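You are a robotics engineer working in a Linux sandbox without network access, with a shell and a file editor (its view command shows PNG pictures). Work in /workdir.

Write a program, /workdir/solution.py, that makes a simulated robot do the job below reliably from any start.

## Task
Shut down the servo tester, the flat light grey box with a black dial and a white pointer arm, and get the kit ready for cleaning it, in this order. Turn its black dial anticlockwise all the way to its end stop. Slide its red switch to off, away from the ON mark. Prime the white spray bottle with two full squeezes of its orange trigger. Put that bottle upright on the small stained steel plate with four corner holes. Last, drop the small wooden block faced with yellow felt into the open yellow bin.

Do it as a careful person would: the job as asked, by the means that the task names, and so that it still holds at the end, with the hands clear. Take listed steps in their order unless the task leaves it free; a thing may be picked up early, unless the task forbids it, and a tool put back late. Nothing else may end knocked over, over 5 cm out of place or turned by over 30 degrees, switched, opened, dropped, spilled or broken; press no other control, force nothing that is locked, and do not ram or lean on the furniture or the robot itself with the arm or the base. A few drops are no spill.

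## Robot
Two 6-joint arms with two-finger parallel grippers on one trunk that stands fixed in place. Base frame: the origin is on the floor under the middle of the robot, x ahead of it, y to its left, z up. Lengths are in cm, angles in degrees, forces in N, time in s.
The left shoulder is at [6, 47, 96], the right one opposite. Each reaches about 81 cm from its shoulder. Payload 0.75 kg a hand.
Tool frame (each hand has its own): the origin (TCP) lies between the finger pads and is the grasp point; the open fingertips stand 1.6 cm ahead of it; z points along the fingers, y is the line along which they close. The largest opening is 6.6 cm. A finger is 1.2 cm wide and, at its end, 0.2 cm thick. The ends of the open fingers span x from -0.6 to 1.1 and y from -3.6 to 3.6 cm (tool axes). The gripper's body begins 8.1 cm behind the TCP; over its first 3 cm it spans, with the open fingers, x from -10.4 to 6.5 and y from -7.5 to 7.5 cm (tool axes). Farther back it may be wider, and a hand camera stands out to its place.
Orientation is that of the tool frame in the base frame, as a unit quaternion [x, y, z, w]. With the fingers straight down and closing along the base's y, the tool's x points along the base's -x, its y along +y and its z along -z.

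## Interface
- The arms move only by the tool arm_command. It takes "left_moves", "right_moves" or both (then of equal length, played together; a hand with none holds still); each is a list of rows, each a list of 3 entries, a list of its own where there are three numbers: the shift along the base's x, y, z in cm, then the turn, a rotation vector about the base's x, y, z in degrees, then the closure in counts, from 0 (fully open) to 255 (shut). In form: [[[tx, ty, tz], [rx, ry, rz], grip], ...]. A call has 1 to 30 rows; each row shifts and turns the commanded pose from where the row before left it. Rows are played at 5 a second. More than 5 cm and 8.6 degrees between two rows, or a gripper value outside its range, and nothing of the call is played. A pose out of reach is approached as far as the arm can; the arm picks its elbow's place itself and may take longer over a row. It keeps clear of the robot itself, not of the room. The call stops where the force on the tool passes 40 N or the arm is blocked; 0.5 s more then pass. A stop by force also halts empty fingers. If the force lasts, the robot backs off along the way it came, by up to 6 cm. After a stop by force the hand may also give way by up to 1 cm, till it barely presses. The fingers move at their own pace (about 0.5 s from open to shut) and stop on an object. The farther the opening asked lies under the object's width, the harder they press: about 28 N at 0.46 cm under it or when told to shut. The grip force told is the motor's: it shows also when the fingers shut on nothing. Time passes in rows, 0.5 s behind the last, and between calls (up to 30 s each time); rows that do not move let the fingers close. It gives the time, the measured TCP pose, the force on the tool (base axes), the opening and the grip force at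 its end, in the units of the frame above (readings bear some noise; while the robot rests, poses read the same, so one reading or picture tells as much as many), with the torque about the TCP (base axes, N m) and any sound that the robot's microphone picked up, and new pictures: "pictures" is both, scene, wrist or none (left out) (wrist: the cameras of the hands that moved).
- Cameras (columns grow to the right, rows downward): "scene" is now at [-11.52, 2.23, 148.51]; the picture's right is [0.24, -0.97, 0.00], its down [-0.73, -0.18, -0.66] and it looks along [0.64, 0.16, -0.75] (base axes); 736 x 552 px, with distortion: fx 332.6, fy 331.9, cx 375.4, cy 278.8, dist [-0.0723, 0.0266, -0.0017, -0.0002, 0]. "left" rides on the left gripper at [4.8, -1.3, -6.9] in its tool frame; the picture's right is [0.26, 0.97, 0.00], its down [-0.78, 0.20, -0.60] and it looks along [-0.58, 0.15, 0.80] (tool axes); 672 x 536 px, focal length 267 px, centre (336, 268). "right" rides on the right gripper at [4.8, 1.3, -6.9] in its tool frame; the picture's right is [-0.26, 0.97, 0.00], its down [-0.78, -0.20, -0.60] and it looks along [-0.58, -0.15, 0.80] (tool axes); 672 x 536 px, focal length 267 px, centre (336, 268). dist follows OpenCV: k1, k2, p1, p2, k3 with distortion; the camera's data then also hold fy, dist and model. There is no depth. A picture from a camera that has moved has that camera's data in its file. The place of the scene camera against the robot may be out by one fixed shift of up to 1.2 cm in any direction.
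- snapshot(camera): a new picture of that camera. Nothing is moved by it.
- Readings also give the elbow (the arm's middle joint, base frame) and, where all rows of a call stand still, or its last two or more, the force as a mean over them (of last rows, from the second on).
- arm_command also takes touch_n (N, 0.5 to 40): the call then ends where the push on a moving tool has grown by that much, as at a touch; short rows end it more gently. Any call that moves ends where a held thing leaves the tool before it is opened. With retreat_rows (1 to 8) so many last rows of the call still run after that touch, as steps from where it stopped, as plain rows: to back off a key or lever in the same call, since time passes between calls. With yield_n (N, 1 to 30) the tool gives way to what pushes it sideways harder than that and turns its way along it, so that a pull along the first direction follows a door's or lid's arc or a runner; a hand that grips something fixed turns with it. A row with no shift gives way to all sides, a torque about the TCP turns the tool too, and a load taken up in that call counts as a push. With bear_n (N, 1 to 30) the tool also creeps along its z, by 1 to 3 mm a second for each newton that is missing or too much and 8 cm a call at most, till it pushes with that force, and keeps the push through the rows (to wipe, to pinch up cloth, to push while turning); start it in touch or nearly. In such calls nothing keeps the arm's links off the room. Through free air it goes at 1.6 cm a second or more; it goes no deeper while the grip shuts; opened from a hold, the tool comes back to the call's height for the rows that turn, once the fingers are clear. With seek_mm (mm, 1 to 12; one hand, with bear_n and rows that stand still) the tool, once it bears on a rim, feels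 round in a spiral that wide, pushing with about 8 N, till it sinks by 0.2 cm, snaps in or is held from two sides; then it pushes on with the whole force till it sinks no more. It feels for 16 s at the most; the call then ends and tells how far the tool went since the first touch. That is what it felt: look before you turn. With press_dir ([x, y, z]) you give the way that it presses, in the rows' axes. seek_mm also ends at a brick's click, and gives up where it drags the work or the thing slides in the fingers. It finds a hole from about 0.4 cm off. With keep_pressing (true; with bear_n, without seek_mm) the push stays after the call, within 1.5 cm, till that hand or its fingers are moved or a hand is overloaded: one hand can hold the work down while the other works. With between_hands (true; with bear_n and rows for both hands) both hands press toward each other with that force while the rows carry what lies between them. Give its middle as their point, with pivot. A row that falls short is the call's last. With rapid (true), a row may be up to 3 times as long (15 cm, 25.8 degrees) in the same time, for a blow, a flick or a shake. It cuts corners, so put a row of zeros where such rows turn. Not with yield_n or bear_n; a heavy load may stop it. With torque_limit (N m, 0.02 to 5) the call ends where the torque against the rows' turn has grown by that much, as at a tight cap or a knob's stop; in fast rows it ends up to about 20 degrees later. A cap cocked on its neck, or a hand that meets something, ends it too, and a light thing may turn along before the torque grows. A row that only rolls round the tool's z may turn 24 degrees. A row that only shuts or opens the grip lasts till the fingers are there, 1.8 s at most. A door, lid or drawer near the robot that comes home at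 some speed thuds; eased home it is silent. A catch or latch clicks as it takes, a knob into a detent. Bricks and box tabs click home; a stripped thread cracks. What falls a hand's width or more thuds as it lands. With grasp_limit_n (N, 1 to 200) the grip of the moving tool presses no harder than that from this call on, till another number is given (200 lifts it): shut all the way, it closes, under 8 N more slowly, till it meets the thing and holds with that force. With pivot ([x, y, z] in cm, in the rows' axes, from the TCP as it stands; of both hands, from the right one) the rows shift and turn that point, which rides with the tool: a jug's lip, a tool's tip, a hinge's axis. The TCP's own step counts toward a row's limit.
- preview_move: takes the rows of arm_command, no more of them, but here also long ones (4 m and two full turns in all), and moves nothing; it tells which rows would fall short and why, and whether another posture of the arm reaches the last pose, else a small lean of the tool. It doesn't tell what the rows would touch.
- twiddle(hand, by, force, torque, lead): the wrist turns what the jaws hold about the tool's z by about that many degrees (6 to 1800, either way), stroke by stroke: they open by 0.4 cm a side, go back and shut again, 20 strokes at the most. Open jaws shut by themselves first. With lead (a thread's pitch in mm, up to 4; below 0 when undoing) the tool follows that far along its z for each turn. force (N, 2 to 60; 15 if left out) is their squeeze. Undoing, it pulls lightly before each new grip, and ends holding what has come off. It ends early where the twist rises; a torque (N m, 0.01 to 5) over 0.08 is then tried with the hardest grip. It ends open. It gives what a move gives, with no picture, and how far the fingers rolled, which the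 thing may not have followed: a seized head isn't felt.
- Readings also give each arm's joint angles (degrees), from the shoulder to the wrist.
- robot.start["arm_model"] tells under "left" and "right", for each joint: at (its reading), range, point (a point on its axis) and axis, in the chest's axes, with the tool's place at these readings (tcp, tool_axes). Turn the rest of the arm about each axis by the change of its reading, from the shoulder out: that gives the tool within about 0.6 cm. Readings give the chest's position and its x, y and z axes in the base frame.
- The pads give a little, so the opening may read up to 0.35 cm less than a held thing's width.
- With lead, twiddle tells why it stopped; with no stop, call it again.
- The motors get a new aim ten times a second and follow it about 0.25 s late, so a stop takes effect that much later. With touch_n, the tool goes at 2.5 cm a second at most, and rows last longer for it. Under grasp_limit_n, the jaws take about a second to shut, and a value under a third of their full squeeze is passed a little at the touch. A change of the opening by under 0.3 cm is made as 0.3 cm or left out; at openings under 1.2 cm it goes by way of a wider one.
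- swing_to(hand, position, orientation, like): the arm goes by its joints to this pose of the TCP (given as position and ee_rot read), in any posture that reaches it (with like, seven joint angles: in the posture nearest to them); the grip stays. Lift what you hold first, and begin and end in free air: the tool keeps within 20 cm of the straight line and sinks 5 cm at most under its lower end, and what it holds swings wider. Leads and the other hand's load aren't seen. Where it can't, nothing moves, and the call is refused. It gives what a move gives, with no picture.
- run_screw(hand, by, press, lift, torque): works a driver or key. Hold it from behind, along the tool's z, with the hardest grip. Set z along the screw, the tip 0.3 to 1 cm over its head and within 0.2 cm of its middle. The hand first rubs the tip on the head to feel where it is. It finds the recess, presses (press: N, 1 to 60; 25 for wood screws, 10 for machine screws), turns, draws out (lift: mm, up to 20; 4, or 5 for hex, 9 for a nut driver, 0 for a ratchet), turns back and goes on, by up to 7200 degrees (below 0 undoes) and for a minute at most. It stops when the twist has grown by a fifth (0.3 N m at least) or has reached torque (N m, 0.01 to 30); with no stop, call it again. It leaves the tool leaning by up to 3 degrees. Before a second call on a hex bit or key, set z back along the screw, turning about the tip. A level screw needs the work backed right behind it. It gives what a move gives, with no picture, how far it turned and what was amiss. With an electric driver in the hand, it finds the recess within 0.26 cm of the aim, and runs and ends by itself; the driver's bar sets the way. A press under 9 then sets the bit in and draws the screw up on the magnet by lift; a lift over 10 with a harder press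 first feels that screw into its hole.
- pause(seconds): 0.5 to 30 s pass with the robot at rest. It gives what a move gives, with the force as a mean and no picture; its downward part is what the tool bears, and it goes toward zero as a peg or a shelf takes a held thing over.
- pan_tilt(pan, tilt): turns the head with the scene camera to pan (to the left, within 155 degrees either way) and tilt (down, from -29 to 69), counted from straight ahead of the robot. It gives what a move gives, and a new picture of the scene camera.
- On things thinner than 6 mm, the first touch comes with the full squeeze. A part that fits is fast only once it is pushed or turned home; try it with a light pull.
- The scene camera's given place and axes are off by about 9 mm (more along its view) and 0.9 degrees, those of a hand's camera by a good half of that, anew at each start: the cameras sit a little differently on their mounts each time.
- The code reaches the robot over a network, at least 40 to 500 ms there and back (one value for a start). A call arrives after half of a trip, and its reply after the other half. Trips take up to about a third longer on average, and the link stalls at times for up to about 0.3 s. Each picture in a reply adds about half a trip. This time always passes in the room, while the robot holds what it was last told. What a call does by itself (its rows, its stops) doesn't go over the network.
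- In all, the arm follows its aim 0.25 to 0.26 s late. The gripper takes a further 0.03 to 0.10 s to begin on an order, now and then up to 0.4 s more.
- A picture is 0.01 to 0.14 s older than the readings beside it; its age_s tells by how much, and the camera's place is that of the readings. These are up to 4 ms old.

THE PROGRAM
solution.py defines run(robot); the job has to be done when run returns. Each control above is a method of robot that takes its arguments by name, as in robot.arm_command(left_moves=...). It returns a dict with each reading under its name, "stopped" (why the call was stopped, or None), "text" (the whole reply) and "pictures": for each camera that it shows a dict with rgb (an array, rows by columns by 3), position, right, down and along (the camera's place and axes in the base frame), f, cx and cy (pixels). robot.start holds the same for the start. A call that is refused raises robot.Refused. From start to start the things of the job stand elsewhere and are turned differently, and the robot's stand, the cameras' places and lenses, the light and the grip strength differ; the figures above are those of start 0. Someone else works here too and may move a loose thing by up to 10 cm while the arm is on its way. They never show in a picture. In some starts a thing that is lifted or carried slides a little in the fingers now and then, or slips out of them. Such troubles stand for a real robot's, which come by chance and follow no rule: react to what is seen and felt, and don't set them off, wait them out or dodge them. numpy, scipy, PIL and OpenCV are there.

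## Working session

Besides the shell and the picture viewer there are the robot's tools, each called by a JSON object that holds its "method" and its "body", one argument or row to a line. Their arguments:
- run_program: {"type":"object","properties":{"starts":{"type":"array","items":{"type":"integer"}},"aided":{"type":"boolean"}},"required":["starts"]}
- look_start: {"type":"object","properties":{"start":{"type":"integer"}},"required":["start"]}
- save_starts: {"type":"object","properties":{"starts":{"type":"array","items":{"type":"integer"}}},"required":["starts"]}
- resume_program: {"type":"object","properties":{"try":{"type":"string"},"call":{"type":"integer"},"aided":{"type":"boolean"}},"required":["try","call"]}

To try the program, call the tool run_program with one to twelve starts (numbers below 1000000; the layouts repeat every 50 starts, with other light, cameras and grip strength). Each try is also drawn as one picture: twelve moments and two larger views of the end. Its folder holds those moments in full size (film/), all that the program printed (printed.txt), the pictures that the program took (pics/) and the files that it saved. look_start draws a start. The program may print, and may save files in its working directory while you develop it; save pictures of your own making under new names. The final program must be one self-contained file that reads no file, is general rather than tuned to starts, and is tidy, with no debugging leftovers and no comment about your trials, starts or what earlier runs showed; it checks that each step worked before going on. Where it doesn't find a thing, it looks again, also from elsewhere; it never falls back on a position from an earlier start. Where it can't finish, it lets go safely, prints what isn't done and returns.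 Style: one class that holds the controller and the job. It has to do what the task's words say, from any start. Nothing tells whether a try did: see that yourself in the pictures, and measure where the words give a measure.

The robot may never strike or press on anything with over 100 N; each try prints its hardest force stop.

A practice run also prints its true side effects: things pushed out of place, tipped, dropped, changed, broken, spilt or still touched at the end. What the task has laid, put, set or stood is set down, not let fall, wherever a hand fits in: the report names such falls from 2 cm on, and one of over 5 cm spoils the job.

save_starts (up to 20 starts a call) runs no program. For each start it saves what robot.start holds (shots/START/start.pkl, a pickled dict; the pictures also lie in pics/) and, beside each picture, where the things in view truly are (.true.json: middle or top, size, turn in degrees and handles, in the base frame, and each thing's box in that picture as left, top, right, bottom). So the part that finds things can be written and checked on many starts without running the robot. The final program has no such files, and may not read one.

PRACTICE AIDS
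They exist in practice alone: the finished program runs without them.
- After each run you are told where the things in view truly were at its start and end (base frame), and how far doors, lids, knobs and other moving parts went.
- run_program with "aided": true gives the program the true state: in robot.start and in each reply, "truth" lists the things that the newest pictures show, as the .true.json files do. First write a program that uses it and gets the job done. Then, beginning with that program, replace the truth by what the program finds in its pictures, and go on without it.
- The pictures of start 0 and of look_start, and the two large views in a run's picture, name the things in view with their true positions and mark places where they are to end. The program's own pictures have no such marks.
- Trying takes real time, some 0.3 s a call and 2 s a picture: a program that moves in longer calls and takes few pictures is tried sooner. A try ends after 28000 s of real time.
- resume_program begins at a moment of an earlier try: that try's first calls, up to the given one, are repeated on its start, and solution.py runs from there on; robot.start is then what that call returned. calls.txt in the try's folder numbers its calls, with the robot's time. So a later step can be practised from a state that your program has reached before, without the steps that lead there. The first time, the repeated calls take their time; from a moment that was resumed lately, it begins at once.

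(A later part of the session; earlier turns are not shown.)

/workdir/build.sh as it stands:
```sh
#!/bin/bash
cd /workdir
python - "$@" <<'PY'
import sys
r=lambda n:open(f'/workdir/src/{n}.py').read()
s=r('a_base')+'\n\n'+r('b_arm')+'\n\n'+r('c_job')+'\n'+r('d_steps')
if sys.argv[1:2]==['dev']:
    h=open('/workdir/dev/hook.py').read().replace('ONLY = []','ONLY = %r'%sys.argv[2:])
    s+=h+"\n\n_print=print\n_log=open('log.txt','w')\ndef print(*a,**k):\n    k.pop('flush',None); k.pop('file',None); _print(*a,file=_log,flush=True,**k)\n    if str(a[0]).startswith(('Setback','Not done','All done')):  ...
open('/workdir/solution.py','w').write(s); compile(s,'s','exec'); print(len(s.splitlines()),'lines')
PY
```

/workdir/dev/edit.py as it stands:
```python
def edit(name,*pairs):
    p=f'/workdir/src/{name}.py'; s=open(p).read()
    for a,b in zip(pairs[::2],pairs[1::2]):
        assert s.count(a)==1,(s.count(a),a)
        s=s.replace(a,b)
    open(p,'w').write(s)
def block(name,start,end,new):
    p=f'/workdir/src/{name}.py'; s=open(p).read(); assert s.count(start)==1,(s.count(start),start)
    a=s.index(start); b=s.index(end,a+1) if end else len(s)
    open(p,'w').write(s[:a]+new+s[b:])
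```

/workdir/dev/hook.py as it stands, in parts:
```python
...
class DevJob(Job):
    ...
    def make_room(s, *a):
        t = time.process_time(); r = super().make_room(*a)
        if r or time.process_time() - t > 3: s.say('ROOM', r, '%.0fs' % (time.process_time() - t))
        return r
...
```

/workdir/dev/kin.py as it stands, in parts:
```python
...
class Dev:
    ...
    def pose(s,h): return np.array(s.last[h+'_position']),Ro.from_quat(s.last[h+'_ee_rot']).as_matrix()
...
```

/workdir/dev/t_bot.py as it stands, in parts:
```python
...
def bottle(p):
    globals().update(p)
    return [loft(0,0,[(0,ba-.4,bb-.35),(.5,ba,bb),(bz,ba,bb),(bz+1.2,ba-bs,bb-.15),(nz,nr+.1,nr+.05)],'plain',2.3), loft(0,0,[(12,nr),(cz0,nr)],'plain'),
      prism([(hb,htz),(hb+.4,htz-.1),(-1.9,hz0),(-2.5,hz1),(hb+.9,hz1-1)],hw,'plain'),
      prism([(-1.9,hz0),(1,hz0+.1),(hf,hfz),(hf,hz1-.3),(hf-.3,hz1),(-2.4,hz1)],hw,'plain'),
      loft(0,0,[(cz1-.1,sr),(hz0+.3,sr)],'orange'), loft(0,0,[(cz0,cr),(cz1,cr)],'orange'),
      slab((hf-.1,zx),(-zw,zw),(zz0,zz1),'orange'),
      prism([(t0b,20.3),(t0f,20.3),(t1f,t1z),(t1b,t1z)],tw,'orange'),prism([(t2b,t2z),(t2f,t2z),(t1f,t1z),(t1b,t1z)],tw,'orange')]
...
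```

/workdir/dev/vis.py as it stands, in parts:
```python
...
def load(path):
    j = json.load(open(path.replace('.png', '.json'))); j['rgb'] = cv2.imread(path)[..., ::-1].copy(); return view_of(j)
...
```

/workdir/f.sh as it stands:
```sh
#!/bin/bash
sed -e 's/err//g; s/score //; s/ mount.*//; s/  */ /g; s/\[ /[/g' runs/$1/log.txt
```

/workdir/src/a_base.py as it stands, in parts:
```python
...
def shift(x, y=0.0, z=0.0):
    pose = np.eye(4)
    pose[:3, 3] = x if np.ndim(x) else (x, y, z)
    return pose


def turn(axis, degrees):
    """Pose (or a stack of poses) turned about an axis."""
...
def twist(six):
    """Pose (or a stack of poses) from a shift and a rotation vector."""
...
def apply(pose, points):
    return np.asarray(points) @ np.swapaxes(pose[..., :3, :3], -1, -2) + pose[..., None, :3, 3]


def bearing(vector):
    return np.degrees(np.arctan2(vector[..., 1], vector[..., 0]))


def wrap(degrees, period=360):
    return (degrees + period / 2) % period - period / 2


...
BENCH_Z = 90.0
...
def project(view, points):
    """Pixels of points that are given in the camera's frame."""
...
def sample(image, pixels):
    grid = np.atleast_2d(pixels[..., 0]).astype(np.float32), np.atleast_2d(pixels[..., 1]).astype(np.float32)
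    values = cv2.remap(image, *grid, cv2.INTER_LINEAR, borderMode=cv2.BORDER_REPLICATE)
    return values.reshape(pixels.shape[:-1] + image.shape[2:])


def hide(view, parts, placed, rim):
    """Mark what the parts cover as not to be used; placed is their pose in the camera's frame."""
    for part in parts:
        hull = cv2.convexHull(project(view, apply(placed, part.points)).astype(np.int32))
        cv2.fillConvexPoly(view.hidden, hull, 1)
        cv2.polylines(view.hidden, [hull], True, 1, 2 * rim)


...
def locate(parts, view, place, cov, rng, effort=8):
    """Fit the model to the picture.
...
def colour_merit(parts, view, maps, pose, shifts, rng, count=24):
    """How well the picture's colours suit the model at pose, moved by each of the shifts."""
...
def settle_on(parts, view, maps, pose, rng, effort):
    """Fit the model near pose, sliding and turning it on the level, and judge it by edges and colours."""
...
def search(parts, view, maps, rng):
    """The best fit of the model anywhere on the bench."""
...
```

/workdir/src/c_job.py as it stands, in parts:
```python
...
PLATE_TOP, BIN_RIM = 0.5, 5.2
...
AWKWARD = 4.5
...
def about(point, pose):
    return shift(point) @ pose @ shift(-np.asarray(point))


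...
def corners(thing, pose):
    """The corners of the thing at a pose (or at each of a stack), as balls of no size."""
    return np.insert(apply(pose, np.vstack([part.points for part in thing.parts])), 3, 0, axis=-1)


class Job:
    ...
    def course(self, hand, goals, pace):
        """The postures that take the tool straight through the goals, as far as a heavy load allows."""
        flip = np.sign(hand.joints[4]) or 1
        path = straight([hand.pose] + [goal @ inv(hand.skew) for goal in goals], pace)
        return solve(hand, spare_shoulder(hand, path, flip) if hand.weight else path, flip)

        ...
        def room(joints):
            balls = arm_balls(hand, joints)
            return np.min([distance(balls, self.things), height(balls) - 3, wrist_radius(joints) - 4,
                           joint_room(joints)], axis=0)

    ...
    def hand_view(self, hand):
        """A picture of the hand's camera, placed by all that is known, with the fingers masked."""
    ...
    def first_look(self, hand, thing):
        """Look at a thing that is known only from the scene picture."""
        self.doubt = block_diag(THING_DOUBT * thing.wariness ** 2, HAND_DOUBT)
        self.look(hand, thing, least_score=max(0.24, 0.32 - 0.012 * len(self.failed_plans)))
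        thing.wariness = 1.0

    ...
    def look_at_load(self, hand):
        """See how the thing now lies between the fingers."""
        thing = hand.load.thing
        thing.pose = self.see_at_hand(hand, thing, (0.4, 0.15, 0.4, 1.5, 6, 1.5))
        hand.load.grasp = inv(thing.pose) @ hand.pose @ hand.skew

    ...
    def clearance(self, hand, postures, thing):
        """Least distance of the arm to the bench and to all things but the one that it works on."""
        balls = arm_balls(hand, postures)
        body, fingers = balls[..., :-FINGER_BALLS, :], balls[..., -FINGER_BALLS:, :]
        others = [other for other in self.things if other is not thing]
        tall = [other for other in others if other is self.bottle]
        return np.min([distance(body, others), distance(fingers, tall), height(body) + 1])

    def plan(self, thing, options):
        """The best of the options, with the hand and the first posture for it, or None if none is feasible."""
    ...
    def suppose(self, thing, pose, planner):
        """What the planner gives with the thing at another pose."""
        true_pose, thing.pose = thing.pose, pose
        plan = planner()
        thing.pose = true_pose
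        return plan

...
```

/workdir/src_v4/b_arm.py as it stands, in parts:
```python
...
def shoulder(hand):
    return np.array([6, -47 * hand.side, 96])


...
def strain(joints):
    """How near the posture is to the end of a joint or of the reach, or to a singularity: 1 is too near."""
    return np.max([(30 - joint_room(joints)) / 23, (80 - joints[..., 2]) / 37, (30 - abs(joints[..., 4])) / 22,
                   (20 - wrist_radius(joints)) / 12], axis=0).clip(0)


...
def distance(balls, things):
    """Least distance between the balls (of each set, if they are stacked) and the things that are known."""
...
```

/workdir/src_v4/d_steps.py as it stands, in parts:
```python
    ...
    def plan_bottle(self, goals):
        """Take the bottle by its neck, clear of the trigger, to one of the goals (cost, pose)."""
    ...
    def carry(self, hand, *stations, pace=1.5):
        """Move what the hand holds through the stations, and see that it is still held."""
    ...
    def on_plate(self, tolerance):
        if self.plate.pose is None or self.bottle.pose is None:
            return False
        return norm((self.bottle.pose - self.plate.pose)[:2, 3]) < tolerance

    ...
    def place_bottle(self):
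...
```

View /workdir/m.png

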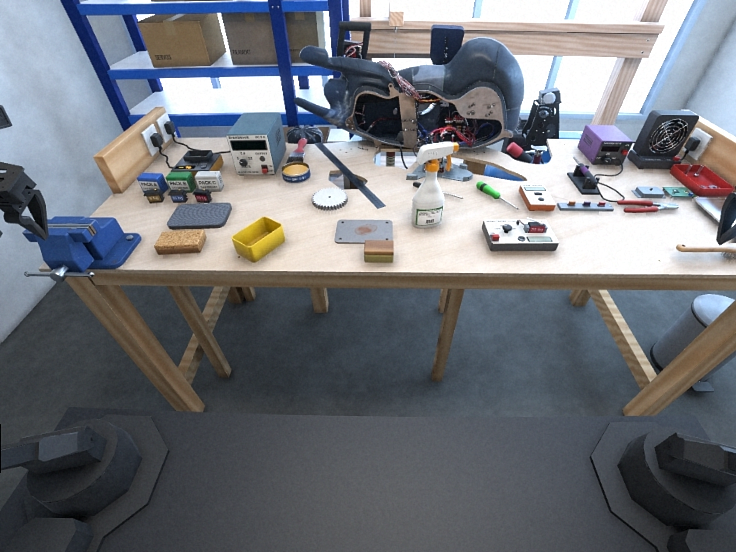

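```bash
cd /workdir && export OMP_NUM_THREADS=1; (python dev/t_search.py /tmp/a.png $(seq 100 129) $(seq 150 159) > /tmp/before.txt &) ; sleep 3; python - <<'E'
import sys; sys.path.insert(0,'/workdir/dev')
from edit import edit, block
edit('c_job','''def about(point, pose):
    return shift(point) @ pose @ shift(-np.asarray(point))


''','',
'''            hide(view, thing.parts, inv(view.pose) @ thing.pose, 1)
''','''            hide(view, thing.parts, inv(view.pose) @ fit.seeming, 1)
''')
edit('a_base','''def step_between(a, b):''','''def about(point, pose):
    return shift(point) @ pose @ shift(-np.asarray(point))


def step_between(a, b):''')
block('a_base','def settle_on(','def search(','''def settle_on(parts, view, maps, pose, rng, effort):
    """Fit the model near pose, sliding and turning it on the level, and judge it by edges and colours.

    A camera's place is least sure along its view, so the model may also seem some percent nearer or farther.
    """
    def moved(state):
        return about(pose[:3, 3], twist(state[..., :3] @ np.eye(6)[[0, 1, 5]])) @ pose

    def seeming(state):
        return twist(state[..., 3:] / 100 * np.r_[(pose - view.pose)[:3, 3], 0, 0, 0]) @ moved(state)

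    fit = locate(parts, view, lambda state: inv(view.pose) @ seeming(state), np.diag([1.2, 1.2, 14, 2.5]) ** 2,
                 rng, effort)
    fit.pose, fit.seeming, fit.parts = moved(fit.state), seeming(fit.state), parts
    colour = colour_merit(parts, view, maps, fit.seeming, np.zeros((1, 3)), rng, 40 * effort)[0]
    fit.merit = fit.score * colour * min(1, fit.seen / 0.5)
    return fit


''')
block('d_steps','    def on_plate(','    def place_bottle(','''    def on_plate(self, tolerance):
        """Whether the bottle stands that near to the plate's middle; lengthwise there is more room."""
        if self.plate.pose is None or self.bottle.pose is None:
            return False
        return (abs(inv(self.plate.pose) @ self.bottle.pose)[:2, 3] < (tolerance + 1.2, tolerance)).all()

    def plan_placing(self):
        """Aim at the plate's middle or, if that is hard to reach, a little toward one of the shoulders."""
        plate, own, goals = self.plate.pose, bearing(self.bottle.pose[:2, 0]), []
        nearer = [apply(inv(plate), [shoulder(hand)])[0, :2] / 25 for hand in self.hands]
        for offset, change in product(np.clip([(0, 0), *nearer], (-2, -1), (2, 1)), range(-120, 121, 20)):
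            across = abs(wrap(own + change - bearing(plate[:2, 0]), 180))
            goal = shift(*(plate @ shift(*offset))[:2, 3], BENCH_Z + PLATE_TOP) @ turn('z', own + change)
            if distance(corners(self.bottle, goal), [self.block]) > 0.5:
                goals.append((abs(change) / 150 + across / 150 + 2.5 * offset.any(), goal))
        return self.plan_bottle(goals)

''')
edit('d_steps','''        self.look_at_load(hand)
        self.first_look(hand, box)
''','''        self.look_at_load(hand)
        self.peer_past_load(hand, box)
        self.first_look(hand, box)
''',
'''    def transfer(self, plan):''','''    def peer_past_load(self, hand, thing):
        """Shift what the hand holds sideways if it hides the thing from the hand's camera."""
        view, held = self.hand_view(hand), hand.load.thing

        def worth(way):
            pixels = project(view, apply(inv(view.pose), corners(thing, thing.pose)[:, :3] - way))
            postures = self.course(hand, [shift(way) @ hand.pose @ hand.skew], 3)
            risk = max(0, 3 - self.clearance(hand, postures, held)) + max(0, strain(postures).max() - 0.9)
            return min(np.mean(sample(view.hidden, pixels) == 0), 0.15) - norm(way) / 100 - risk / 10

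        way = max(product((0, -3, 3, -6, 6), (0, -3, 3, -6, 6), [0]), key=worth)
        if any(way):
            self.carry(hand, shift(way) @ held.pose)

    def transfer(self, plan):''')
E
sleep 1; python dev/t_search.py /tmp/b.png $(seq 100 129) $(seq 150 159) > /tmp/after.txt; sleep 5; for f in before after; do echo $f $(wc -l < /tmp/$f.txt) XX $(grep -o XX /tmp/$f.txt | wc -l) dash $(grep -o -- " -- " /tmp/$f.txt | wc -l); grep -o "[a-z]* \(XX\|--\) [0-9.]*" /tmp/$f.txt | sort | tr '\n' ';'; echo; done
```

```text
before 40 XX 1 dash 14
bin -- 0.11;bin -- 0.24;bin -- 0.30;blo -- 0.39;bot -- 0.07;bot -- 0.16;bot XX 0.32;pla -- 0.04;pla -- 0.06;pla -- 0.06;pla -- 0.08;pla -- 0.08;pla -- 0.08;tes -- 0.05;tes -- 0.06;
after 40 XX 0 dash 12
bin -- 0.10;bin -- 0.16;bot -- 0.08;bot -- 0.18;pla -- 0.03;pla -- 0.05;pla -- 0.05;pla -- 0.06;pla -- 0.10;tes -- 0.04;tes -- 0.04;tes -- 0.06;
```

```bash
cd /workdir && ./build.sh dev && export OMP_NUM_THREADS=1 && python dev/t_plan.py 0 5 16 22 23 24 9
```

```text
1623 lines
5 dial r 2.6 {bottle r 0.8 h-90 62,-14>64,-10} sw r 0.8 trig r 0.2 {bottle r 3.8 h75 64,-10>56,12} {block r 3.9 h12 57,1>56,1} plate l 0.7 bin l 4.1 62s
16 dial r 1.8 sw r 1.4 trig r 0.4 {bottle r 0.5 h15 56,-13>56,-4} plate l 1.4 {block r 1.9 h-12 48,1>48,-4} bin l 1.9 38s
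22 dial r 0.8 sw r 0.5 {bottle r 3.7 h10 61,-1>52,-2} trig r 0.1 plate l 0.8 bin l 1.4 1s
23 dial r 0.9 sw r 0.7 trig r 0.3 {bottle r 1.7 h-90 65,-12>56,-0} plate l 2.4 bin l 2.1 10s
24 dial r 0.9 sw r 0.7 trig r 0.4 {block l 3.5 h12 55,0>56,13} plate r 5.7 bin l 0.8 47s
9 dial r 0.8 sw r 0.5 trig r 0.5 plate l 2.0 bin l 2.1 1s
```

{"method": "run_program", "body": {
  "starts": [115,119,124,155,172,174],
  "aided": true
}}

```text
start 115: the program ran to its end; ended at 205 s after 194 calls; force stops 0; side effects: none; picture: runs/042_start115/film.png
truly, at the start (base frame, cm): servo dial middle [52.4, -31.1, 94.3], turned to 80.0 degrees (shut 0.0, open 120.0); servo tester switch middle [50.6, -27.6, 93.8], slid to 1.0 (shut 0.0, open 1.0); flux remover bottle trigger middle [47.1, -21.7, 108.0], turned to -0.0 degrees (shut 0.0, open 20.0); flux remover bottle middle [46.9, -18.7, 101.2], turned 93.0 degrees; steel plate middle [55.8, 5.1, 90.2], turned -81.0 degrees; felt block middle [43.5, -1.3, 91.8], turned 112.0 degrees; parts bin middle [45.0, 24.0, 92.6], turned 26.0 degrees; sanding block middle [49.0, 51.0, 91.5], turned -85.0 degrees; vice screw bar middle [33.6, 72.0, 94.6], turned to 0.0 degrees (shut 0.0, open 200.0); vice jaw middle [41.1, 72.0, 97.0], slid to 0.0 (shut 0.0, open 8.0); sweep key middle [49.5, -34.2, 93.4], slid to -0.0 (shut 0.0, open 0.2); servo tester middle [53.0, -35.0, 92.7], turned -90.0 degrees; servo horn middle [53.6, -39.8, 95.8], turned to 20.1 degrees (shut -70.0, open 70.0); printed panel middle [62.0, 51.0, 90.6], turned -87.0 degrees
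truly, at the end (base frame, cm): servo dial middle [51.9, -31.3, 94.3], turned to 0.0 degrees (shut 0.0, open 120.0); servo tester switch middle [49.1, -27.8, 93.8], slid to -0.0 (shut 0.0, open 1.0); flux remover bottle trigger middle [58.7, 2.9, 108.5], turned to -0.0 degrees (shut 0.0, open 20.0); flux remover bottle middle [56.6, 5.1, 101.7], turned 134.0 degrees; steel plate middle [55.8, 5.1, 90.2], turned -81.0 degrees; felt block middle [45.3, 24.1, 92.2], turned -154.0 degrees; parts bin middle [45.0, 24.0, 92.6], turned 26.0 degrees; vice screw bar middle [33.6, 72.0, 94.6], turned to 0.0 degrees (shut 0.0, open 200.0); vice jaw middle [41.1, 72.0, 97.0], slid to 0.0 (shut 0.0, open 8.0); sanding block middle [49.0, 51.0, 91.5], turned -85.0 degrees; servo horn middle [52.6, -38.9, 95.8], turned to -60.0 degrees (shut -70.0, open 70.0); sweep key middle [48.9, -34.4, 93.4], slid to -0.0 (shut 0.0, open 0.2); servo tester middle [52.4, -35.2, 92.7], turned -91.0 degrees; printed panel middle [62.0, 51.0, 90.6], turned -87.0 degrees
truly, parts that move: servo dial turns from 0 (shut) to 120 (open) degrees: 80 at the start, -0 to 80.1 on the way, 0 at the end; servo tester switch slides from 0 (shut) to 10 (open) mm: 10 at the start, -0 to 10 on the way, -0 at the end; flux remover bottle trigger turns from 0 (shut) to 20 (open) degrees: -0 at the start, -0 to 20 on the way, -0 at the end; vice screw bar turns from 0 (shut) to 200 (open) degrees: 0 at the start, 0 to 0 on the way, 0 at the end; vice jaw slides from 0 (shut) to 80 (open) mm: 0 at the start, 0 to 0 on the way, 0 at the end; sweep key slides from 0 (shut) to 2 (open) mm: -0 at the start, -0 to -0 on the way, -0 at the end; servo horn turns from -70 (shut) to 70 (open) degrees: 20.1 at the start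, -60 to 20.1 on the way, -60 at the end; test key slides from 0 (shut) to 2 (open) mm: -0 at the start, -0 to -0 on the way, -0 at the end
All done.

start 119: the program ran to its end; ended at 244 s after 217 calls; force stops 0; side effects: none; picture: runs/042_start119/film.png
truly, at the start (base frame, cm): servo dial middle [52.4, -21.1, 94.3], turned to 80.0 degrees (shut 0.0, open 120.0); servo tester switch middle [50.6, -17.6, 93.8], slid to 1.0 (shut 0.0, open 1.0); flux remover bottle trigger middle [43.0, 10.1, 108.0], turned to -0.0 degrees (shut 0.0, open 20.0); flux remover bottle middle [42.6, 7.0, 101.2], turned -97.0 degrees; steel plate middle [57.4, 5.3, 90.2], turned -79.0 degrees; felt block middle [43.8, 23.4, 91.8], turned 24.0 degrees; parts bin middle [46.8, 36.6, 92.6], turned 56.0 degrees; servo horn middle [53.6, -29.8, 95.8], turned to 20.1 degrees (shut -70.0, open 70.0); sweep key middle [49.5, -24.2, 93.4], slid to -0.0 (shut 0.0, open 0.2); servo tester middle [53.0, -25.0, 92.7], turned -90.0 degrees; wire brush middle [46.5, -77.0, 92.0], turned -88.0 degrees; spare fuse middle [68.0, -45.5, 91.8], turned -90.0 degrees
truly, at the end (base frame, cm): servo dial middle [51.8, -21.3, 94.3], turned to 0.0 degrees (shut 0.0, open 120.0); servo tester switch middle [48.9, -17.8, 93.8], slid to -0.0 (shut 0.0, open 1.0); flux remover bottle trigger middle [54.6, 9.0, 108.5], turned to -0.0 degrees (shut 0.0, open 20.0); flux remover bottle middle [55.3, 6.0, 101.7], turned -76.0 degrees; steel plate middle [57.4, 5.3, 90.2], turned -79.0 degrees; felt block middle [46.8, 36.0, 92.2], turned 55.0 degrees; parts bin middle [46.8, 36.6, 92.6], turned 56.0 degrees; sanding block middle [49.0, 61.0, 91.5], turned -85.0 degrees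; vice screw bar middle [33.6, 82.0, 94.6], turned to 0.0 degrees (shut 0.0, open 200.0); vice jaw middle [41.1, 82.0, 97.0], slid to 0.0 (shut 0.0, open 8.0); servo horn middle [52.9, -28.8, 95.8], turned to -60.0 degrees (shut -70.0, open 70.0); wire brush middle [46.5, -77.0, 92.0], turned -88.0 degrees; sweep key middle [49.0, -24.4, 93.4], slid to -0.0 (shut 0.0, open 0.2); printed panel middle [62.0, 61.0, 90.6], turned -87.0 degrees
truly, parts that move: servo dial turns from 0 (shut) to 120 (open) degrees: 80 at the start, -0 to 80 on the way, 0 at the end; servo tester switch slides from 0 (shut) to 10 (open) mm: 10 at the start, -0 to 10 on the way, -0 at the end; flux remover bottle trigger turns from 0 (shut) to 20 (open) degrees: -0 at the start, -0 to 20 on the way, -0 at the end; servo horn turns from -70 (shut) to 70 (open) degrees: 20.1 at the start, -60 to 20.1 on the way, -60 at the end; sweep key slides from 0 (shut) to 2 (open) mm: -0 at the start, -0 to -0 on the way, -0 at the end; vice screw bar turns from 0 (shut) to 200 (open) degrees: 0 at the start, 0 to 0 on the way, 0 at the end; test key slides from 0 (shut) to 2 (open) mm: -0 at the start, -0 to -0 on the way, -0 at the end; output key slides from 0 (shut) to 2 (open) mm: -0 at the start, -0 to -0 on the way, -0 at the end
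All done.

start 124: the program ran to its end; ended at 349 s after 229 calls; force stops 0; side effects: none; picture: runs/042_start124/film.png
truly, at the start (base frame, cm): servo dial middle [62.4, -31.1, 94.3], turned to 80.0 degrees (shut 0.0, open 120.0); servo tester switch middle [60.6, -27.6, 93.8], slid to 1.0 (shut 0.0, open 1.0); flux remover bottle trigger middle [70.0, -14.7, 108.0], turned to -0.0 degrees (shut 0.0, open 20.0); flux remover bottle middle [69.4, -11.7, 101.2], turned 102.0 degrees; steel plate middle [65.4, 4.3, 90.2], turned -90.0 degrees; felt block middle [55.3, 0.3, 91.8], turned 89.0 degrees; parts bin middle [58.8, 30.2, 92.6], turned 146.0 degrees; vice screw bar middle [43.6, 72.0, 94.6], turned to 0.0 degrees (shut 0.0, open 200.0); vice jaw middle [51.1, 72.0, 97.0], slid to 0.0 (shut 0.0, open 8.0); sanding block middle [59.0, 51.0, 91.5], turned -85.0 degrees; sweep key middle [59.5, -34.2, 93.4], slid to -0.0 (shut 0.0, open 0.2); servo tester middle [63.0, -35.0, 92.7], turned -90.0 degrees
truly, at the end (base frame, cm): servo dial middle [61.8, -31.8, 94.3], turned to 0.0 degrees (shut 0.0, open 120.0); servo tester switch middle [58.9, -28.3, 93.8], slid to -0.0 (shut 0.0, open 1.0); flux remover bottle trigger middle [64.7, 0.4, 108.5], turned to -0.0 degrees (shut 0.0, open 20.0); flux remover bottle middle [65.5, 3.4, 101.7], turned 75.0 degrees; steel plate middle [65.4, 4.3, 90.2], turned -90.0 degrees; felt block middle [59.9, 29.6, 92.2], turned 136.0 degrees; parts bin middle [58.8, 30.2, 92.6], turned 146.0 degrees; vice screw bar middle [43.6, 72.0, 94.6], turned to 0.0 degrees (shut 0.0, open 200.0); vice jaw middle [51.1, 72.0, 97.0], slid to 0.0 (shut 0.0, open 8.0); sanding block middle [59.0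, 51.0, 91.5], turned -85.0 degrees; servo horn middle [62.8, -39.4, 95.8], turned to -60.0 degrees (shut -70.0, open 70.0); sweep key middle [58.9, -34.9, 93.4], slid to -0.0 (shut 0.0, open 0.2)
truly, parts that move: servo dial turns from 0 (shut) to 120 (open) degrees: 80 at the start, 0 to 80 on the way, 0 at the end; servo tester switch slides from 0 (shut) to 10 (open) mm: 10 at the start, -0 to 10 on the way, -0 at the end; flux remover bottle trigger turns from 0 (shut) to 20 (open) degrees: -0 at the start, -0 to 20 on the way, -0 at the end; vice screw bar turns from 0 (shut) to 200 (open) degrees: 0 at the start, 0 to 0 on the way, 0 at the end; vice jaw slides from 0 (shut) to 80 (open) mm: 0 at the start, 0 to 0 on the way, 0 at the end; sweep key slides from 0 (shut) to 2 (open) mm: -0 at the start, -0 to -0 on the way, -0 at the end; servo horn turns from -70 (shut) to 70 (open) degrees: 20 at the start, -60 to 20 on the way, -60 at the end; test key slides from 0 (shut) to 2 (open) mm: -0 at the start, -0 to -0 on the way, -0 at the end
All done.

start 155: the program ran to its end; ended at 475 s after 361 calls; force stops 0; side effects: none; picture: runs/042_start155/film.png
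truly, at the start (base frame, cm): servo dial middle [62.4, -26.1, 94.3], turned to 80.0 degrees (shut 0.0, open 120.0); servo tester switch middle [60.6, -22.6, 93.8], slid to 1.0 (shut 0.0, open 1.0); flux remover bottle trigger middle [62.6, -17.5, 108.0], turned to -0.0 degrees (shut 0.0, open 20.0); flux remover bottle middle [62.2, -14.5, 101.2], turned 97.0 degrees; steel plate middle [67.0, 12.0, 90.2], turned -90.0 degrees; felt block middle [56.6, 1.4, 91.8], turned 55.0 degrees; parts bin middle [64.1, 32.5, 92.6], turned -56.0 degrees; sanding block middle [59.0, 56.0, 91.5], turned -85.0 degrees; vice jaw middle [51.1, 77.0, 97.0], slid to 0.0 (shut 0.0, open 8.0); wire brush middle [56.5, -82.0, 92.0], turned -88.0 degrees
truly, at the end (base frame, cm): servo dial middle [60.5, -26.6, 94.3], turned to 0.0 degrees (shut 0.0, open 120.0); servo tester switch middle [57.3, -23.5, 93.8], slid to 0.0 (shut 0.0, open 1.0); flux remover bottle trigger middle [66.2, 16.7, 108.5], turned to -0.0 degrees (shut 0.0, open 20.0); flux remover bottle middle [66.0, 13.6, 101.7], turned -95.0 degrees; steel plate middle [67.0, 12.0, 90.2], turned -90.0 degrees; felt block middle [64.0, 32.8, 92.2], turned 122.0 degrees; parts bin middle [64.1, 32.5, 92.6], turned -56.0 degrees; vice screw bar middle [43.6, 77.0, 94.6], turned to 0.0 degrees (shut 0.0, open 200.0); vice jaw middle [51.1, 77.0, 97.0], slid to 0.0 (shut 0.0, open 8.0); sanding block middle [59.0, 56.0, 91.5], turned -85.0 degrees; servo horn middle [62.2, -34.1, 95.8], turned to -60.0 degrees (shut -70.0, open 70.0); sweep key middle [58.0, -30.0, 93.4], slid to -0.0 (shut 0.0, open 0.2)
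truly, parts that move: servo dial turns from 0 (shut) to 120 (open) degrees: 80 at the start, 0 to 80 on the way, 0 at the end; servo tester switch slides from 0 (shut) to 10 (open) mm: 10 at the start, -0 to 10 on the way, 0 at the end; flux remover bottle trigger turns from 0 (shut) to 20 (open) degrees: -0 at the start, -0 to 20 on the way, -0 at the end; vice jaw slides from 0 (shut) to 80 (open) mm: 0 at the start, 0 to 0 on the way, 0 at the end; vice screw bar turns from 0 (shut) to 200 (open) degrees: 0 at the start, 0 to 0 on the way, 0 at the end; servo horn turns from -70 (shut) to 70 (open) degrees: 20 at the start, -60 to 20 on the way, -60 at the end; sweep key slides from 0 (shut) to 2 (open) mm: -0 at the start, -0 to -0 on the way, -0 at the end; test key slides from 0 (shut) to 2 (open) mm: -0 at the start, -0 to -0 on the way, -0 at the end
Setback (drop the block into the bin): the hand does not get to its place
All done.

start 172: the program ran to its end; ended at 290 s after 256 calls; force stops 0; side effects: none; picture: runs/042_start172/film.png
truly, at the start (base frame, cm): servo dial middle [57.4, -26.1, 94.3], turned to 80.0 degrees (shut 0.0, open 120.0); servo tester switch middle [55.6, -22.6, 93.8], slid to 1.0 (shut 0.0, open 1.0); flux remover bottle trigger middle [56.7, -0.9, 108.0], turned to -0.0 degrees (shut 0.0, open 20.0); flux remover bottle middle [59.8, -0.8, 101.2], turned 1.0 degrees; steel plate middle [62.0, 12.0, 90.2], turned -90.0 degrees; felt block middle [49.4, 12.1, 91.8], turned 91.0 degrees; parts bin middle [54.1, 35.2, 92.6], turned 46.0 degrees; sweep key middle [54.5, -29.2, 93.4], slid to -0.0 (shut 0.0, open 0.2)
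truly, at the end (base frame, cm): servo dial middle [57.2, -26.6, 94.3], turned to 0.0 degrees (shut 0.0, open 120.0); servo tester switch middle [54.4, -23.1, 93.8], slid to 0.0 (shut 0.0, open 1.0); flux remover bottle trigger middle [58.1, 11.7, 108.5], turned to -0.0 degrees (shut 0.0, open 20.0); flux remover bottle middle [61.1, 12.1, 101.7], turned 7.0 degrees; steel plate middle [62.0, 12.0, 90.2], turned -90.0 degrees; felt block middle [54.0, 35.3, 92.2], turned -134.0 degrees; parts bin middle [54.1, 35.2, 92.6], turned 46.0 degrees; vice screw bar middle [38.6, 77.0, 94.6], turned to 0.0 degrees (shut 0.0, open 200.0); vice jaw middle [46.1, 77.0, 97.0], slid to 0.0 (shut 0.0, open 8.0); sanding block middle [54.0, 56.0, 91.5], turned -85.0 degrees; servo horn middle [58.0, -34.2, 95.8], turned to -60.0 degrees (shut -70.0, open 70.0); sweep key middle [54.3, -29.7, 93.4], slid to -0.0 (shut 0.0, open 0.2)
truly, parts that move: servo dial turns from 0 (shut) to 120 (open) degrees: 80 at the start, -0 to 80 on the way, 0 at the end; servo tester switch slides from 0 (shut) to 10 (open) mm: 10 at the start, -0 to 10 on the way, 0 at the end; flux remover bottle trigger turns from 0 (shut) to 20 (open) degrees: -0 at the start, -0 to 20 on the way, -0 at the end; sweep key slides from 0 (shut) to 2 (open) mm: -0 at the start, -0 to -0 on the way, -0 at the end; servo horn turns from -70 (shut) to 70 (open) degrees: 20 at the start, -60 to 20 on the way, -60 at the end; vice jaw slides from 0 (shut) to 80 (open) mm: 0 at the start, 0 to 0 on the way, 0 at the end; vice screw bar turns from 0 (shut) to 200 (open) degrees: 0 at the start, 0 to 0 on the way, 0 at the end; test key slides from 0 (shut) to 2 (open) mm: -0 at the start, -0 to -0 on the way, -0 at the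 end
All done.

start 174: the program ran to its end; ended at 925 s after 523 calls; force stops 0; side effects: none; picture: runs/042_start174/film.png
truly, at the start (base frame, cm): servo dial middle [62.4, -31.1, 94.3], turned to 80.0 degrees (shut 0.0, open 120.0); servo tester switch middle [60.6, -27.6, 93.8], slid to 1.0 (shut 0.0, open 1.0); flux remover bottle trigger middle [70.0, -14.7, 108.0], turned to -0.0 degrees (shut 0.0, open 20.0); flux remover bottle middle [69.4, -11.7, 101.2], turned 102.0 degrees; steel plate middle [65.4, 4.3, 90.2], turned -90.0 degrees; felt block middle [55.3, 0.3, 91.8], turned 89.0 degrees; parts bin middle [58.8, 30.2, 92.6], turned 146.0 degrees; vice screw bar middle [43.6, 72.0, 94.6], turned to 0.0 degrees (shut 0.0, open 200.0); vice jaw middle [51.1, 72.0, 97.0], slid to 0.0 (shut 0.0, open 8.0); sanding block middle [59.0, 51.0, 91.5], turned -85.0 degrees; sweep key middle [59.5, -34.2, 93.4], slid to -0.0 (shut 0.0, open 0.2); servo tester middle [63.0, -35.0, 92.7], turned -90.0 degrees
truly, at the end (base frame, cm): servo dial middle [61.6, -31.5, 94.3], turned to 0.0 degrees (shut 0.0, open 120.0); servo tester switch middle [58.7, -28.1, 93.8], slid to -0.0 (shut 0.0, open 1.0); flux remover bottle trigger middle [67.7, 0.8, 108.5], turned to -0.0 degrees (shut 0.0, open 20.0); flux remover bottle middle [65.8, 3.3, 101.7], turned 127.0 degrees; steel plate middle [65.4, 4.3, 90.2], turned -90.0 degrees; felt block middle [59.4, 29.4, 92.2], turned 145.0 degrees; parts bin middle [58.8, 30.2, 92.6], turned 146.0 degrees; vice screw bar middle [43.6, 72.0, 94.6], turned to 0.0 degrees (shut 0.0, open 200.0); vice jaw middle [51.1, 72.0, 97.0], slid to 0.0 (shut 0.0, open 8.0); sanding block middle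 [59.0, 51.0, 91.5], turned -85.0 degrees; sweep key middle [58.8, -34.7, 93.4], slid to -0.0 (shut 0.0, open 0.2); servo horn middle [62.8, -39.1, 95.8], turned to -60.0 degrees (shut -70.0, open 70.0)
truly, parts that move: servo dial turns from 0 (shut) to 120 (open) degrees: 80 at the start, -0 to 80.1 on the way, 0 at the end; servo tester switch slides from 0 (shut) to 10 (open) mm: 10 at the start, -0 to 10 on the way, -0 at the end; flux remover bottle trigger turns from 0 (shut) to 20 (open) degrees: -0 at the start, -0 to 20 on the way, -0 at the end; vice screw bar turns from 0 (shut) to 200 (open) degrees: 0 at the start, 0 to 0 on the way, 0 at the end; vice jaw slides from 0 (shut) to 80 (open) mm: 0 at the start, 0 to 0 on the way, 0 at the end; sweep key slides from 0 (shut) to 2 (open) mm: -0 at the start, -0 to -0 on the way, -0 at the end; servo horn turns from -70 (shut) to 70 (open) degrees: 20 at the start, -60 to 20 on the way, -60 at the end; test key slides from 0 (shut) to 2 (open) mm: -0 at the start, -0 to -0 on the way, -0 at the end
Setback (put the bottle on the plate): the block is not where it was
All done.
```

```bash
cd /workdir && ./f.sh 042_start174 | cut -c1-150 | awk '/== put the bottle/{p=1} p' | grep "Setback\|==\|plan\|ROOM\|MOVED block.* 91\.[89]\] yaw" | cut -c1-130; echo; ./f.sh 042_start155 | cut -c1-200 | grep -B9 "Setback" ; echo;  ./f.sh 042_start119 | cut -c1-200 | awk '/== put the bottle/{p=1} p' | grep "survey\|plan\|look bottle" | head -14 | sed 's/ block .* plate/ plate/'
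```

```text
115.6 [96] == put the bottle on the plate
115.6 [98] plan bottle right flip 1 cost 2.67 heading 10 lean 88 [42. 23. 96. -127. 40. 136.] goal [56. 10.]
150.8 [120] ROOM True 7s
167.3 [135] == put the bottle on the plate
167.3 [137] plan block right flip -1 cost 3.38 heading 76 lean 56 [26. 28. 78. -122. -49. 99.] goal [54. -0.]
 [163] MOVED block [53.7 -0.3 93.1] > [53.8 -0.3 91.9] yaw 89.0 > 88.0 1
229.3 [164] ROOM True 33s
237.3 [168] == put the bottle on the plate
237.3 [170] plan block right flip 1 cost 4.84 heading 65 lean 56 [30. 21. 90. 59. 34. -75.] goal [56. 1.]
288.9 [192] ROOM True 26s
294.2 [195] == put the bottle on the plate
294.2 [197] plan block right flip 1 cost 4.71 heading 58 lean 56 [36. 17. 95. 54. 23. -64.] goal [56. -2.]
 [216] MOVED block [54.9 -2.1 92.7] > [55.1 -2. 91.8] yaw 82.0 > 82.0 0
347.0 [217] ROOM True 27s
351.9 [220] == put the bottle on the plate
351.9 [222] plan block right flip 1 cost 13.04 heading 59 lean 56 [31. 17. 96. 59. 27. -72.] goal [56. -8.]
 [228] MOVED block [55.1 -2. 91.8] > [56.5 -6.5 91.8] yaw 82.0 > 82.0 0
Setback (put the bottle on the plate): the block is not where it was
 [230] MOVED block [56.6 -7. 91.8] > [57.4 -9.6 91.8] yaw 82.0 > 82.0 0
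388.2 [232] == put the bottle on the plate
388.2 [234] plan block right flip -1 cost 3.56 heading 69 lean 56 [16. 20. 90. -118. -48. 92.] goal [54. 1.]
442.4 [259] ROOM True 24s
450.1 [263] == put the bottle on the plate
450.1 [265] plan block right flip -1 cost 5.85 heading 62 lean 56 [33. 21. 90. -124. -29. 111.] goal [56. -0.]
 [282] MOVED block [53.8 1. 91.8] > [53.7 0.2 91.9] yaw 85.0 > 64.0 1
 [290] MOVED block [53.7 -1.1 92.5] > [53.6 -1.6 91.8] yaw 87.0 > 87.0 0
510.7 [290] ROOM True 30s
519.5 [295] == put the bottle on the plate
519.5 [297] plan block right flip -1 cost 4.53 heading 74 lean 56 [25. 23. 86. -119. -46. 96.] goal [56. 1.]
577.5 [320] ROOM True 29s
585.1 [324] == put the bottle on the plate
585.1 [326] plan block right flip -1 cost 6.16 heading 57 lean 56 [36. 19. 92. -129. -22. 120.] goal [56. -4.]
 [340] MOVED block [54.4 0.9 91.8] > [54.1 0.1 91.9] yaw 79.0 > 59.0 1
 [348] MOVED block [54.7 -5. 93.3] > [54.6 -4.9 91.9] yaw 93.0 > 93.0 1
640.6 [349] ROOM True 27s
649.7 [354] == put the bottle on the plate
649.7 [356] plan block right flip -1 cost 4.32 heading 80 lean 56 [19. 27. 80. -120. -57. 92.] goal [56. -0.]
 [376] MOVED block [54.5 -0.2 93.1] > [54.6 -0.2 91.9] yaw 89.0 > 89.0 1
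695.8 [377] ROOM True 21s
703.8 [381] == put the bottle on the plate
703.8 [383] plan block right flip -1 cost 6.89 heading 65 lean 56 [30. 22. 88. -122. -34. 106.] goal [56. 1.]
 [407] MOVED block [54.1 0.9 93.2] > [54.3 1. 91.9] yaw 88.0 > 87.0 1
755.9 [408] ROOM True 24s
763.8 [412] == put the bottle on the plate
763.8 [414] ROOM False 21s
763.8 [414] plan bottle left flip 1 cost 1.51 heading -23 lean 88 [50. 5. 124. -139. 45. 150.] goal [67. 4.]
834.8 [455] == put the bottle on the plate
834.8 [457] == drop the block into the bin
834.8 [459] plan block left flip 1 cost 5.30 heading -71 lean 56 [25. 22. 87. 61. 43. -83.] goal [58. 18.]
881.9 [486] ROOM True 14s
888.2 [490] == drop the block into the bin
888.2 [492] plan block left flip 1 cost 1.04 heading -21 lean 40 [35. 11. 91. -14. 39. 22.] goal [60. 31.]
924.7 [522] == see that the bottle still stands on the plate

357.1 [270] -> False
361.7 [273] == drop the block into the bin
361.7 [274] survey 1.0s bottle 0.55 (1.2 0.4 0.5 y4 t0) block 0.66 (-0.1 -0.3 0.0 y2 t0) bin 0.89 (0.0 0.9 0.0 y1 t0) tester 0.42 (0.6 -1.4 0.0 y-0 t0) plate 0.47 (0.0 0.6 0.0 y0 t0)
361.7 [275] survey 1.1s bottle 0.55 (1.2 0.3 0.5 y4 t0) block 0.64 (-0.1 -0.4 0.0 y0 t0) bin 0.89 (0.0 0.9 0.0 y1 t0) tester 0.43 (0.6 -1.4 0.0 y-0 t0) plate 0.43 (0.0 0.6 0.0 y0 t0)
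361.7 [275] plan block left flip 1 cost 4.84 heading -81 lean 56 [29. 32. 72. 57. 51. -79.] goal [54. 13.]
374.1 [279] look block 0.48 seen 1.00 (-0.4 -1.2 -0.0 y-3 t0) d [-0.86 0.26 -0.02 -3.79] skew [-0.9 0.1 -0.3 0. -2. -2.3]
376.6 [282] look block 0.45 seen 1.00 (-0.7 -1.1 -0.0 y-4 t0) d [0.08 0.28 -0. -0.36] skew [-0.8 -0. -0.3 0.4 -1.5 -2.7]
378.1 [284] look block 0.44 seen 1.00 (-0.7 -1.2 -0.0 y-4 t0) d [-0.07 -0.01 0. -0.25] skew [-0.7 -0. -0.3 0.3 -1.6 -3.1]
381.6 [288] SETTLE miss [-0.05 0.02 -0.53] q [35.5 50.2 48.6 51.5 51.9 -75. ] dq [0.08 -0.01 0.69 0.09 -0.45 -0.25] lead [-0.17 -0.6 -0.82 -0.12 0.2 0.15] F [-25.2, 17.9, -1.8]
Setback (drop the block into the bin): the hand does not get to its place

109.8 [96] survey 2.2s bottle 0.55 (-0.1 0.9 0.0 y2 t0) plate 0.24 (-0.3 0.8 0.0 y1 t0)
112.2 [98] survey 0.5s bottle 0.58 (-0.1 0.9 0.0 y2 t0) plate 0.50 (0.8 0.2 0.0 y1 t0)
112.2 [98] plan bottle left flip 1 cost 0.64 heading -6 lean 88 [83. 10. 118. -97. 78. 128.] goal [58. 5.]
119.9 [104] look bottle 0.55 seen 0.99 (-0.3 0.1 0.0 y0 t0) d [-0.78 0.09 0. -1.17] skew [0. 0.5 0. -1.2 -0.1 0.6]
122.5 [107] look bottle 0.61 seen 0.86 (-0.1 0.2 0.0 y0 t0) d [0.08 -0.12 -0. -0.07] skew [-0.1 0.6 -0. -1.4 -0.2 0.6]
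123.9 [109] look bottle 0.54 seen 0.68 (-0.1 0.1 0.0 y0 t0) d [-0.1 -0.02 -0. 0.1 ] skew [-0.1 0.6 -0.1 -1.3 -0.1 0.7]
157.1 [139] survey 1.2s bottle 0.51 (1.3 -0.1 0.5 y2 t0) plate 0.43 (-0.1 0.3 0.0 y1 t0)
157.1 [140] survey 1.2s bottle 0.48 (1.6 -0.0 0.5 y3 t0) plate 0.46 (-0.2 0.4 0.0 y1 t0)
157.1 [140] plan bottle left flip 1 cost 3.03 heading -4 lean 88 [61. 26. 90. -104. 60. 119.] goal [57. 6.]
166.2 [146] look bottle 0.59 seen 0.99 (0.1 -0.3 0.5 y0 t0) d [-0.39 1.44 -0. -2.32] skew [0. 0.4 0.3 -0.9 0.2 0.7]
169.2 [149] look bottle 0.65 seen 0.87 (0.2 -0.2 0.5 y-0 t0) d [0.07 -0.04 0. -0.3 ] skew [-0.1 0.4 0.2 -1. -0.1 0.7]
170.6 [151] look bottle 0.55 seen 0.68 (0.2 -0.3 0.5 y0 t0) d [-0.04 0. -0. 0.2 ] skew [-0.1 0.4 0.2 -0.9 -0.1 0.8]
200.3 [177] survey 1.2s bottle 0.49 (-0.1 -0.3 0.5 y-3 t0) plate 0.45 (-1.5 0.1 0.0 y0 t0)
200.3 [178] survey 1.3s bottle 0.48 (-0.1 -0.3 0.5 y5 t0) plate 0.41 (-1.5 0.1 0.0 y1 t0)
```

```bash
cd /workdir && python - <<'E'
import sys; sys.path.insert(0,'/workdir/dev')
from edit import edit, block
edit('c_job','''        self.failed_plans = []
        self.slides''','''        self.failed_plans, self.moved_aside = [], []
        self.slides''',
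'''        self.failed_plans, done = [], False
''','''        self.failed_plans, self.moved_aside, done = [], [], False
''')
edit('d_steps','''            if limit < AWKWARD or mover.merit < mover.sure:
''','''            if limit < AWKWARD + 2 * self.moved_aside.count(mover.name) or mover.merit < mover.sure:
''',
'''                self.transfer(min(ways, key=lambda way: way[0])[1])
''','''                self.transfer(min(ways, key=lambda way: way[0])[1])
                self.moved_aside.append(mover.name)
''',
'''        if not (self.bin.merit and not self.block_taken
                and self.make_room(lambda: self.suppose(bottle, plan.stations[-1], self.plan_drop), block)):
            self.transfer(plan)
''','''        waiting = self.bin.merit and not self.block_taken and block.name not in self.moved_aside
        if not (waiting and self.make_room(lambda: self.suppose(bottle, plan.stations[-1], self.plan_drop), block)):
            self.transfer(plan)
''')
E
./build.sh dev
```

```text
1624 lines
```

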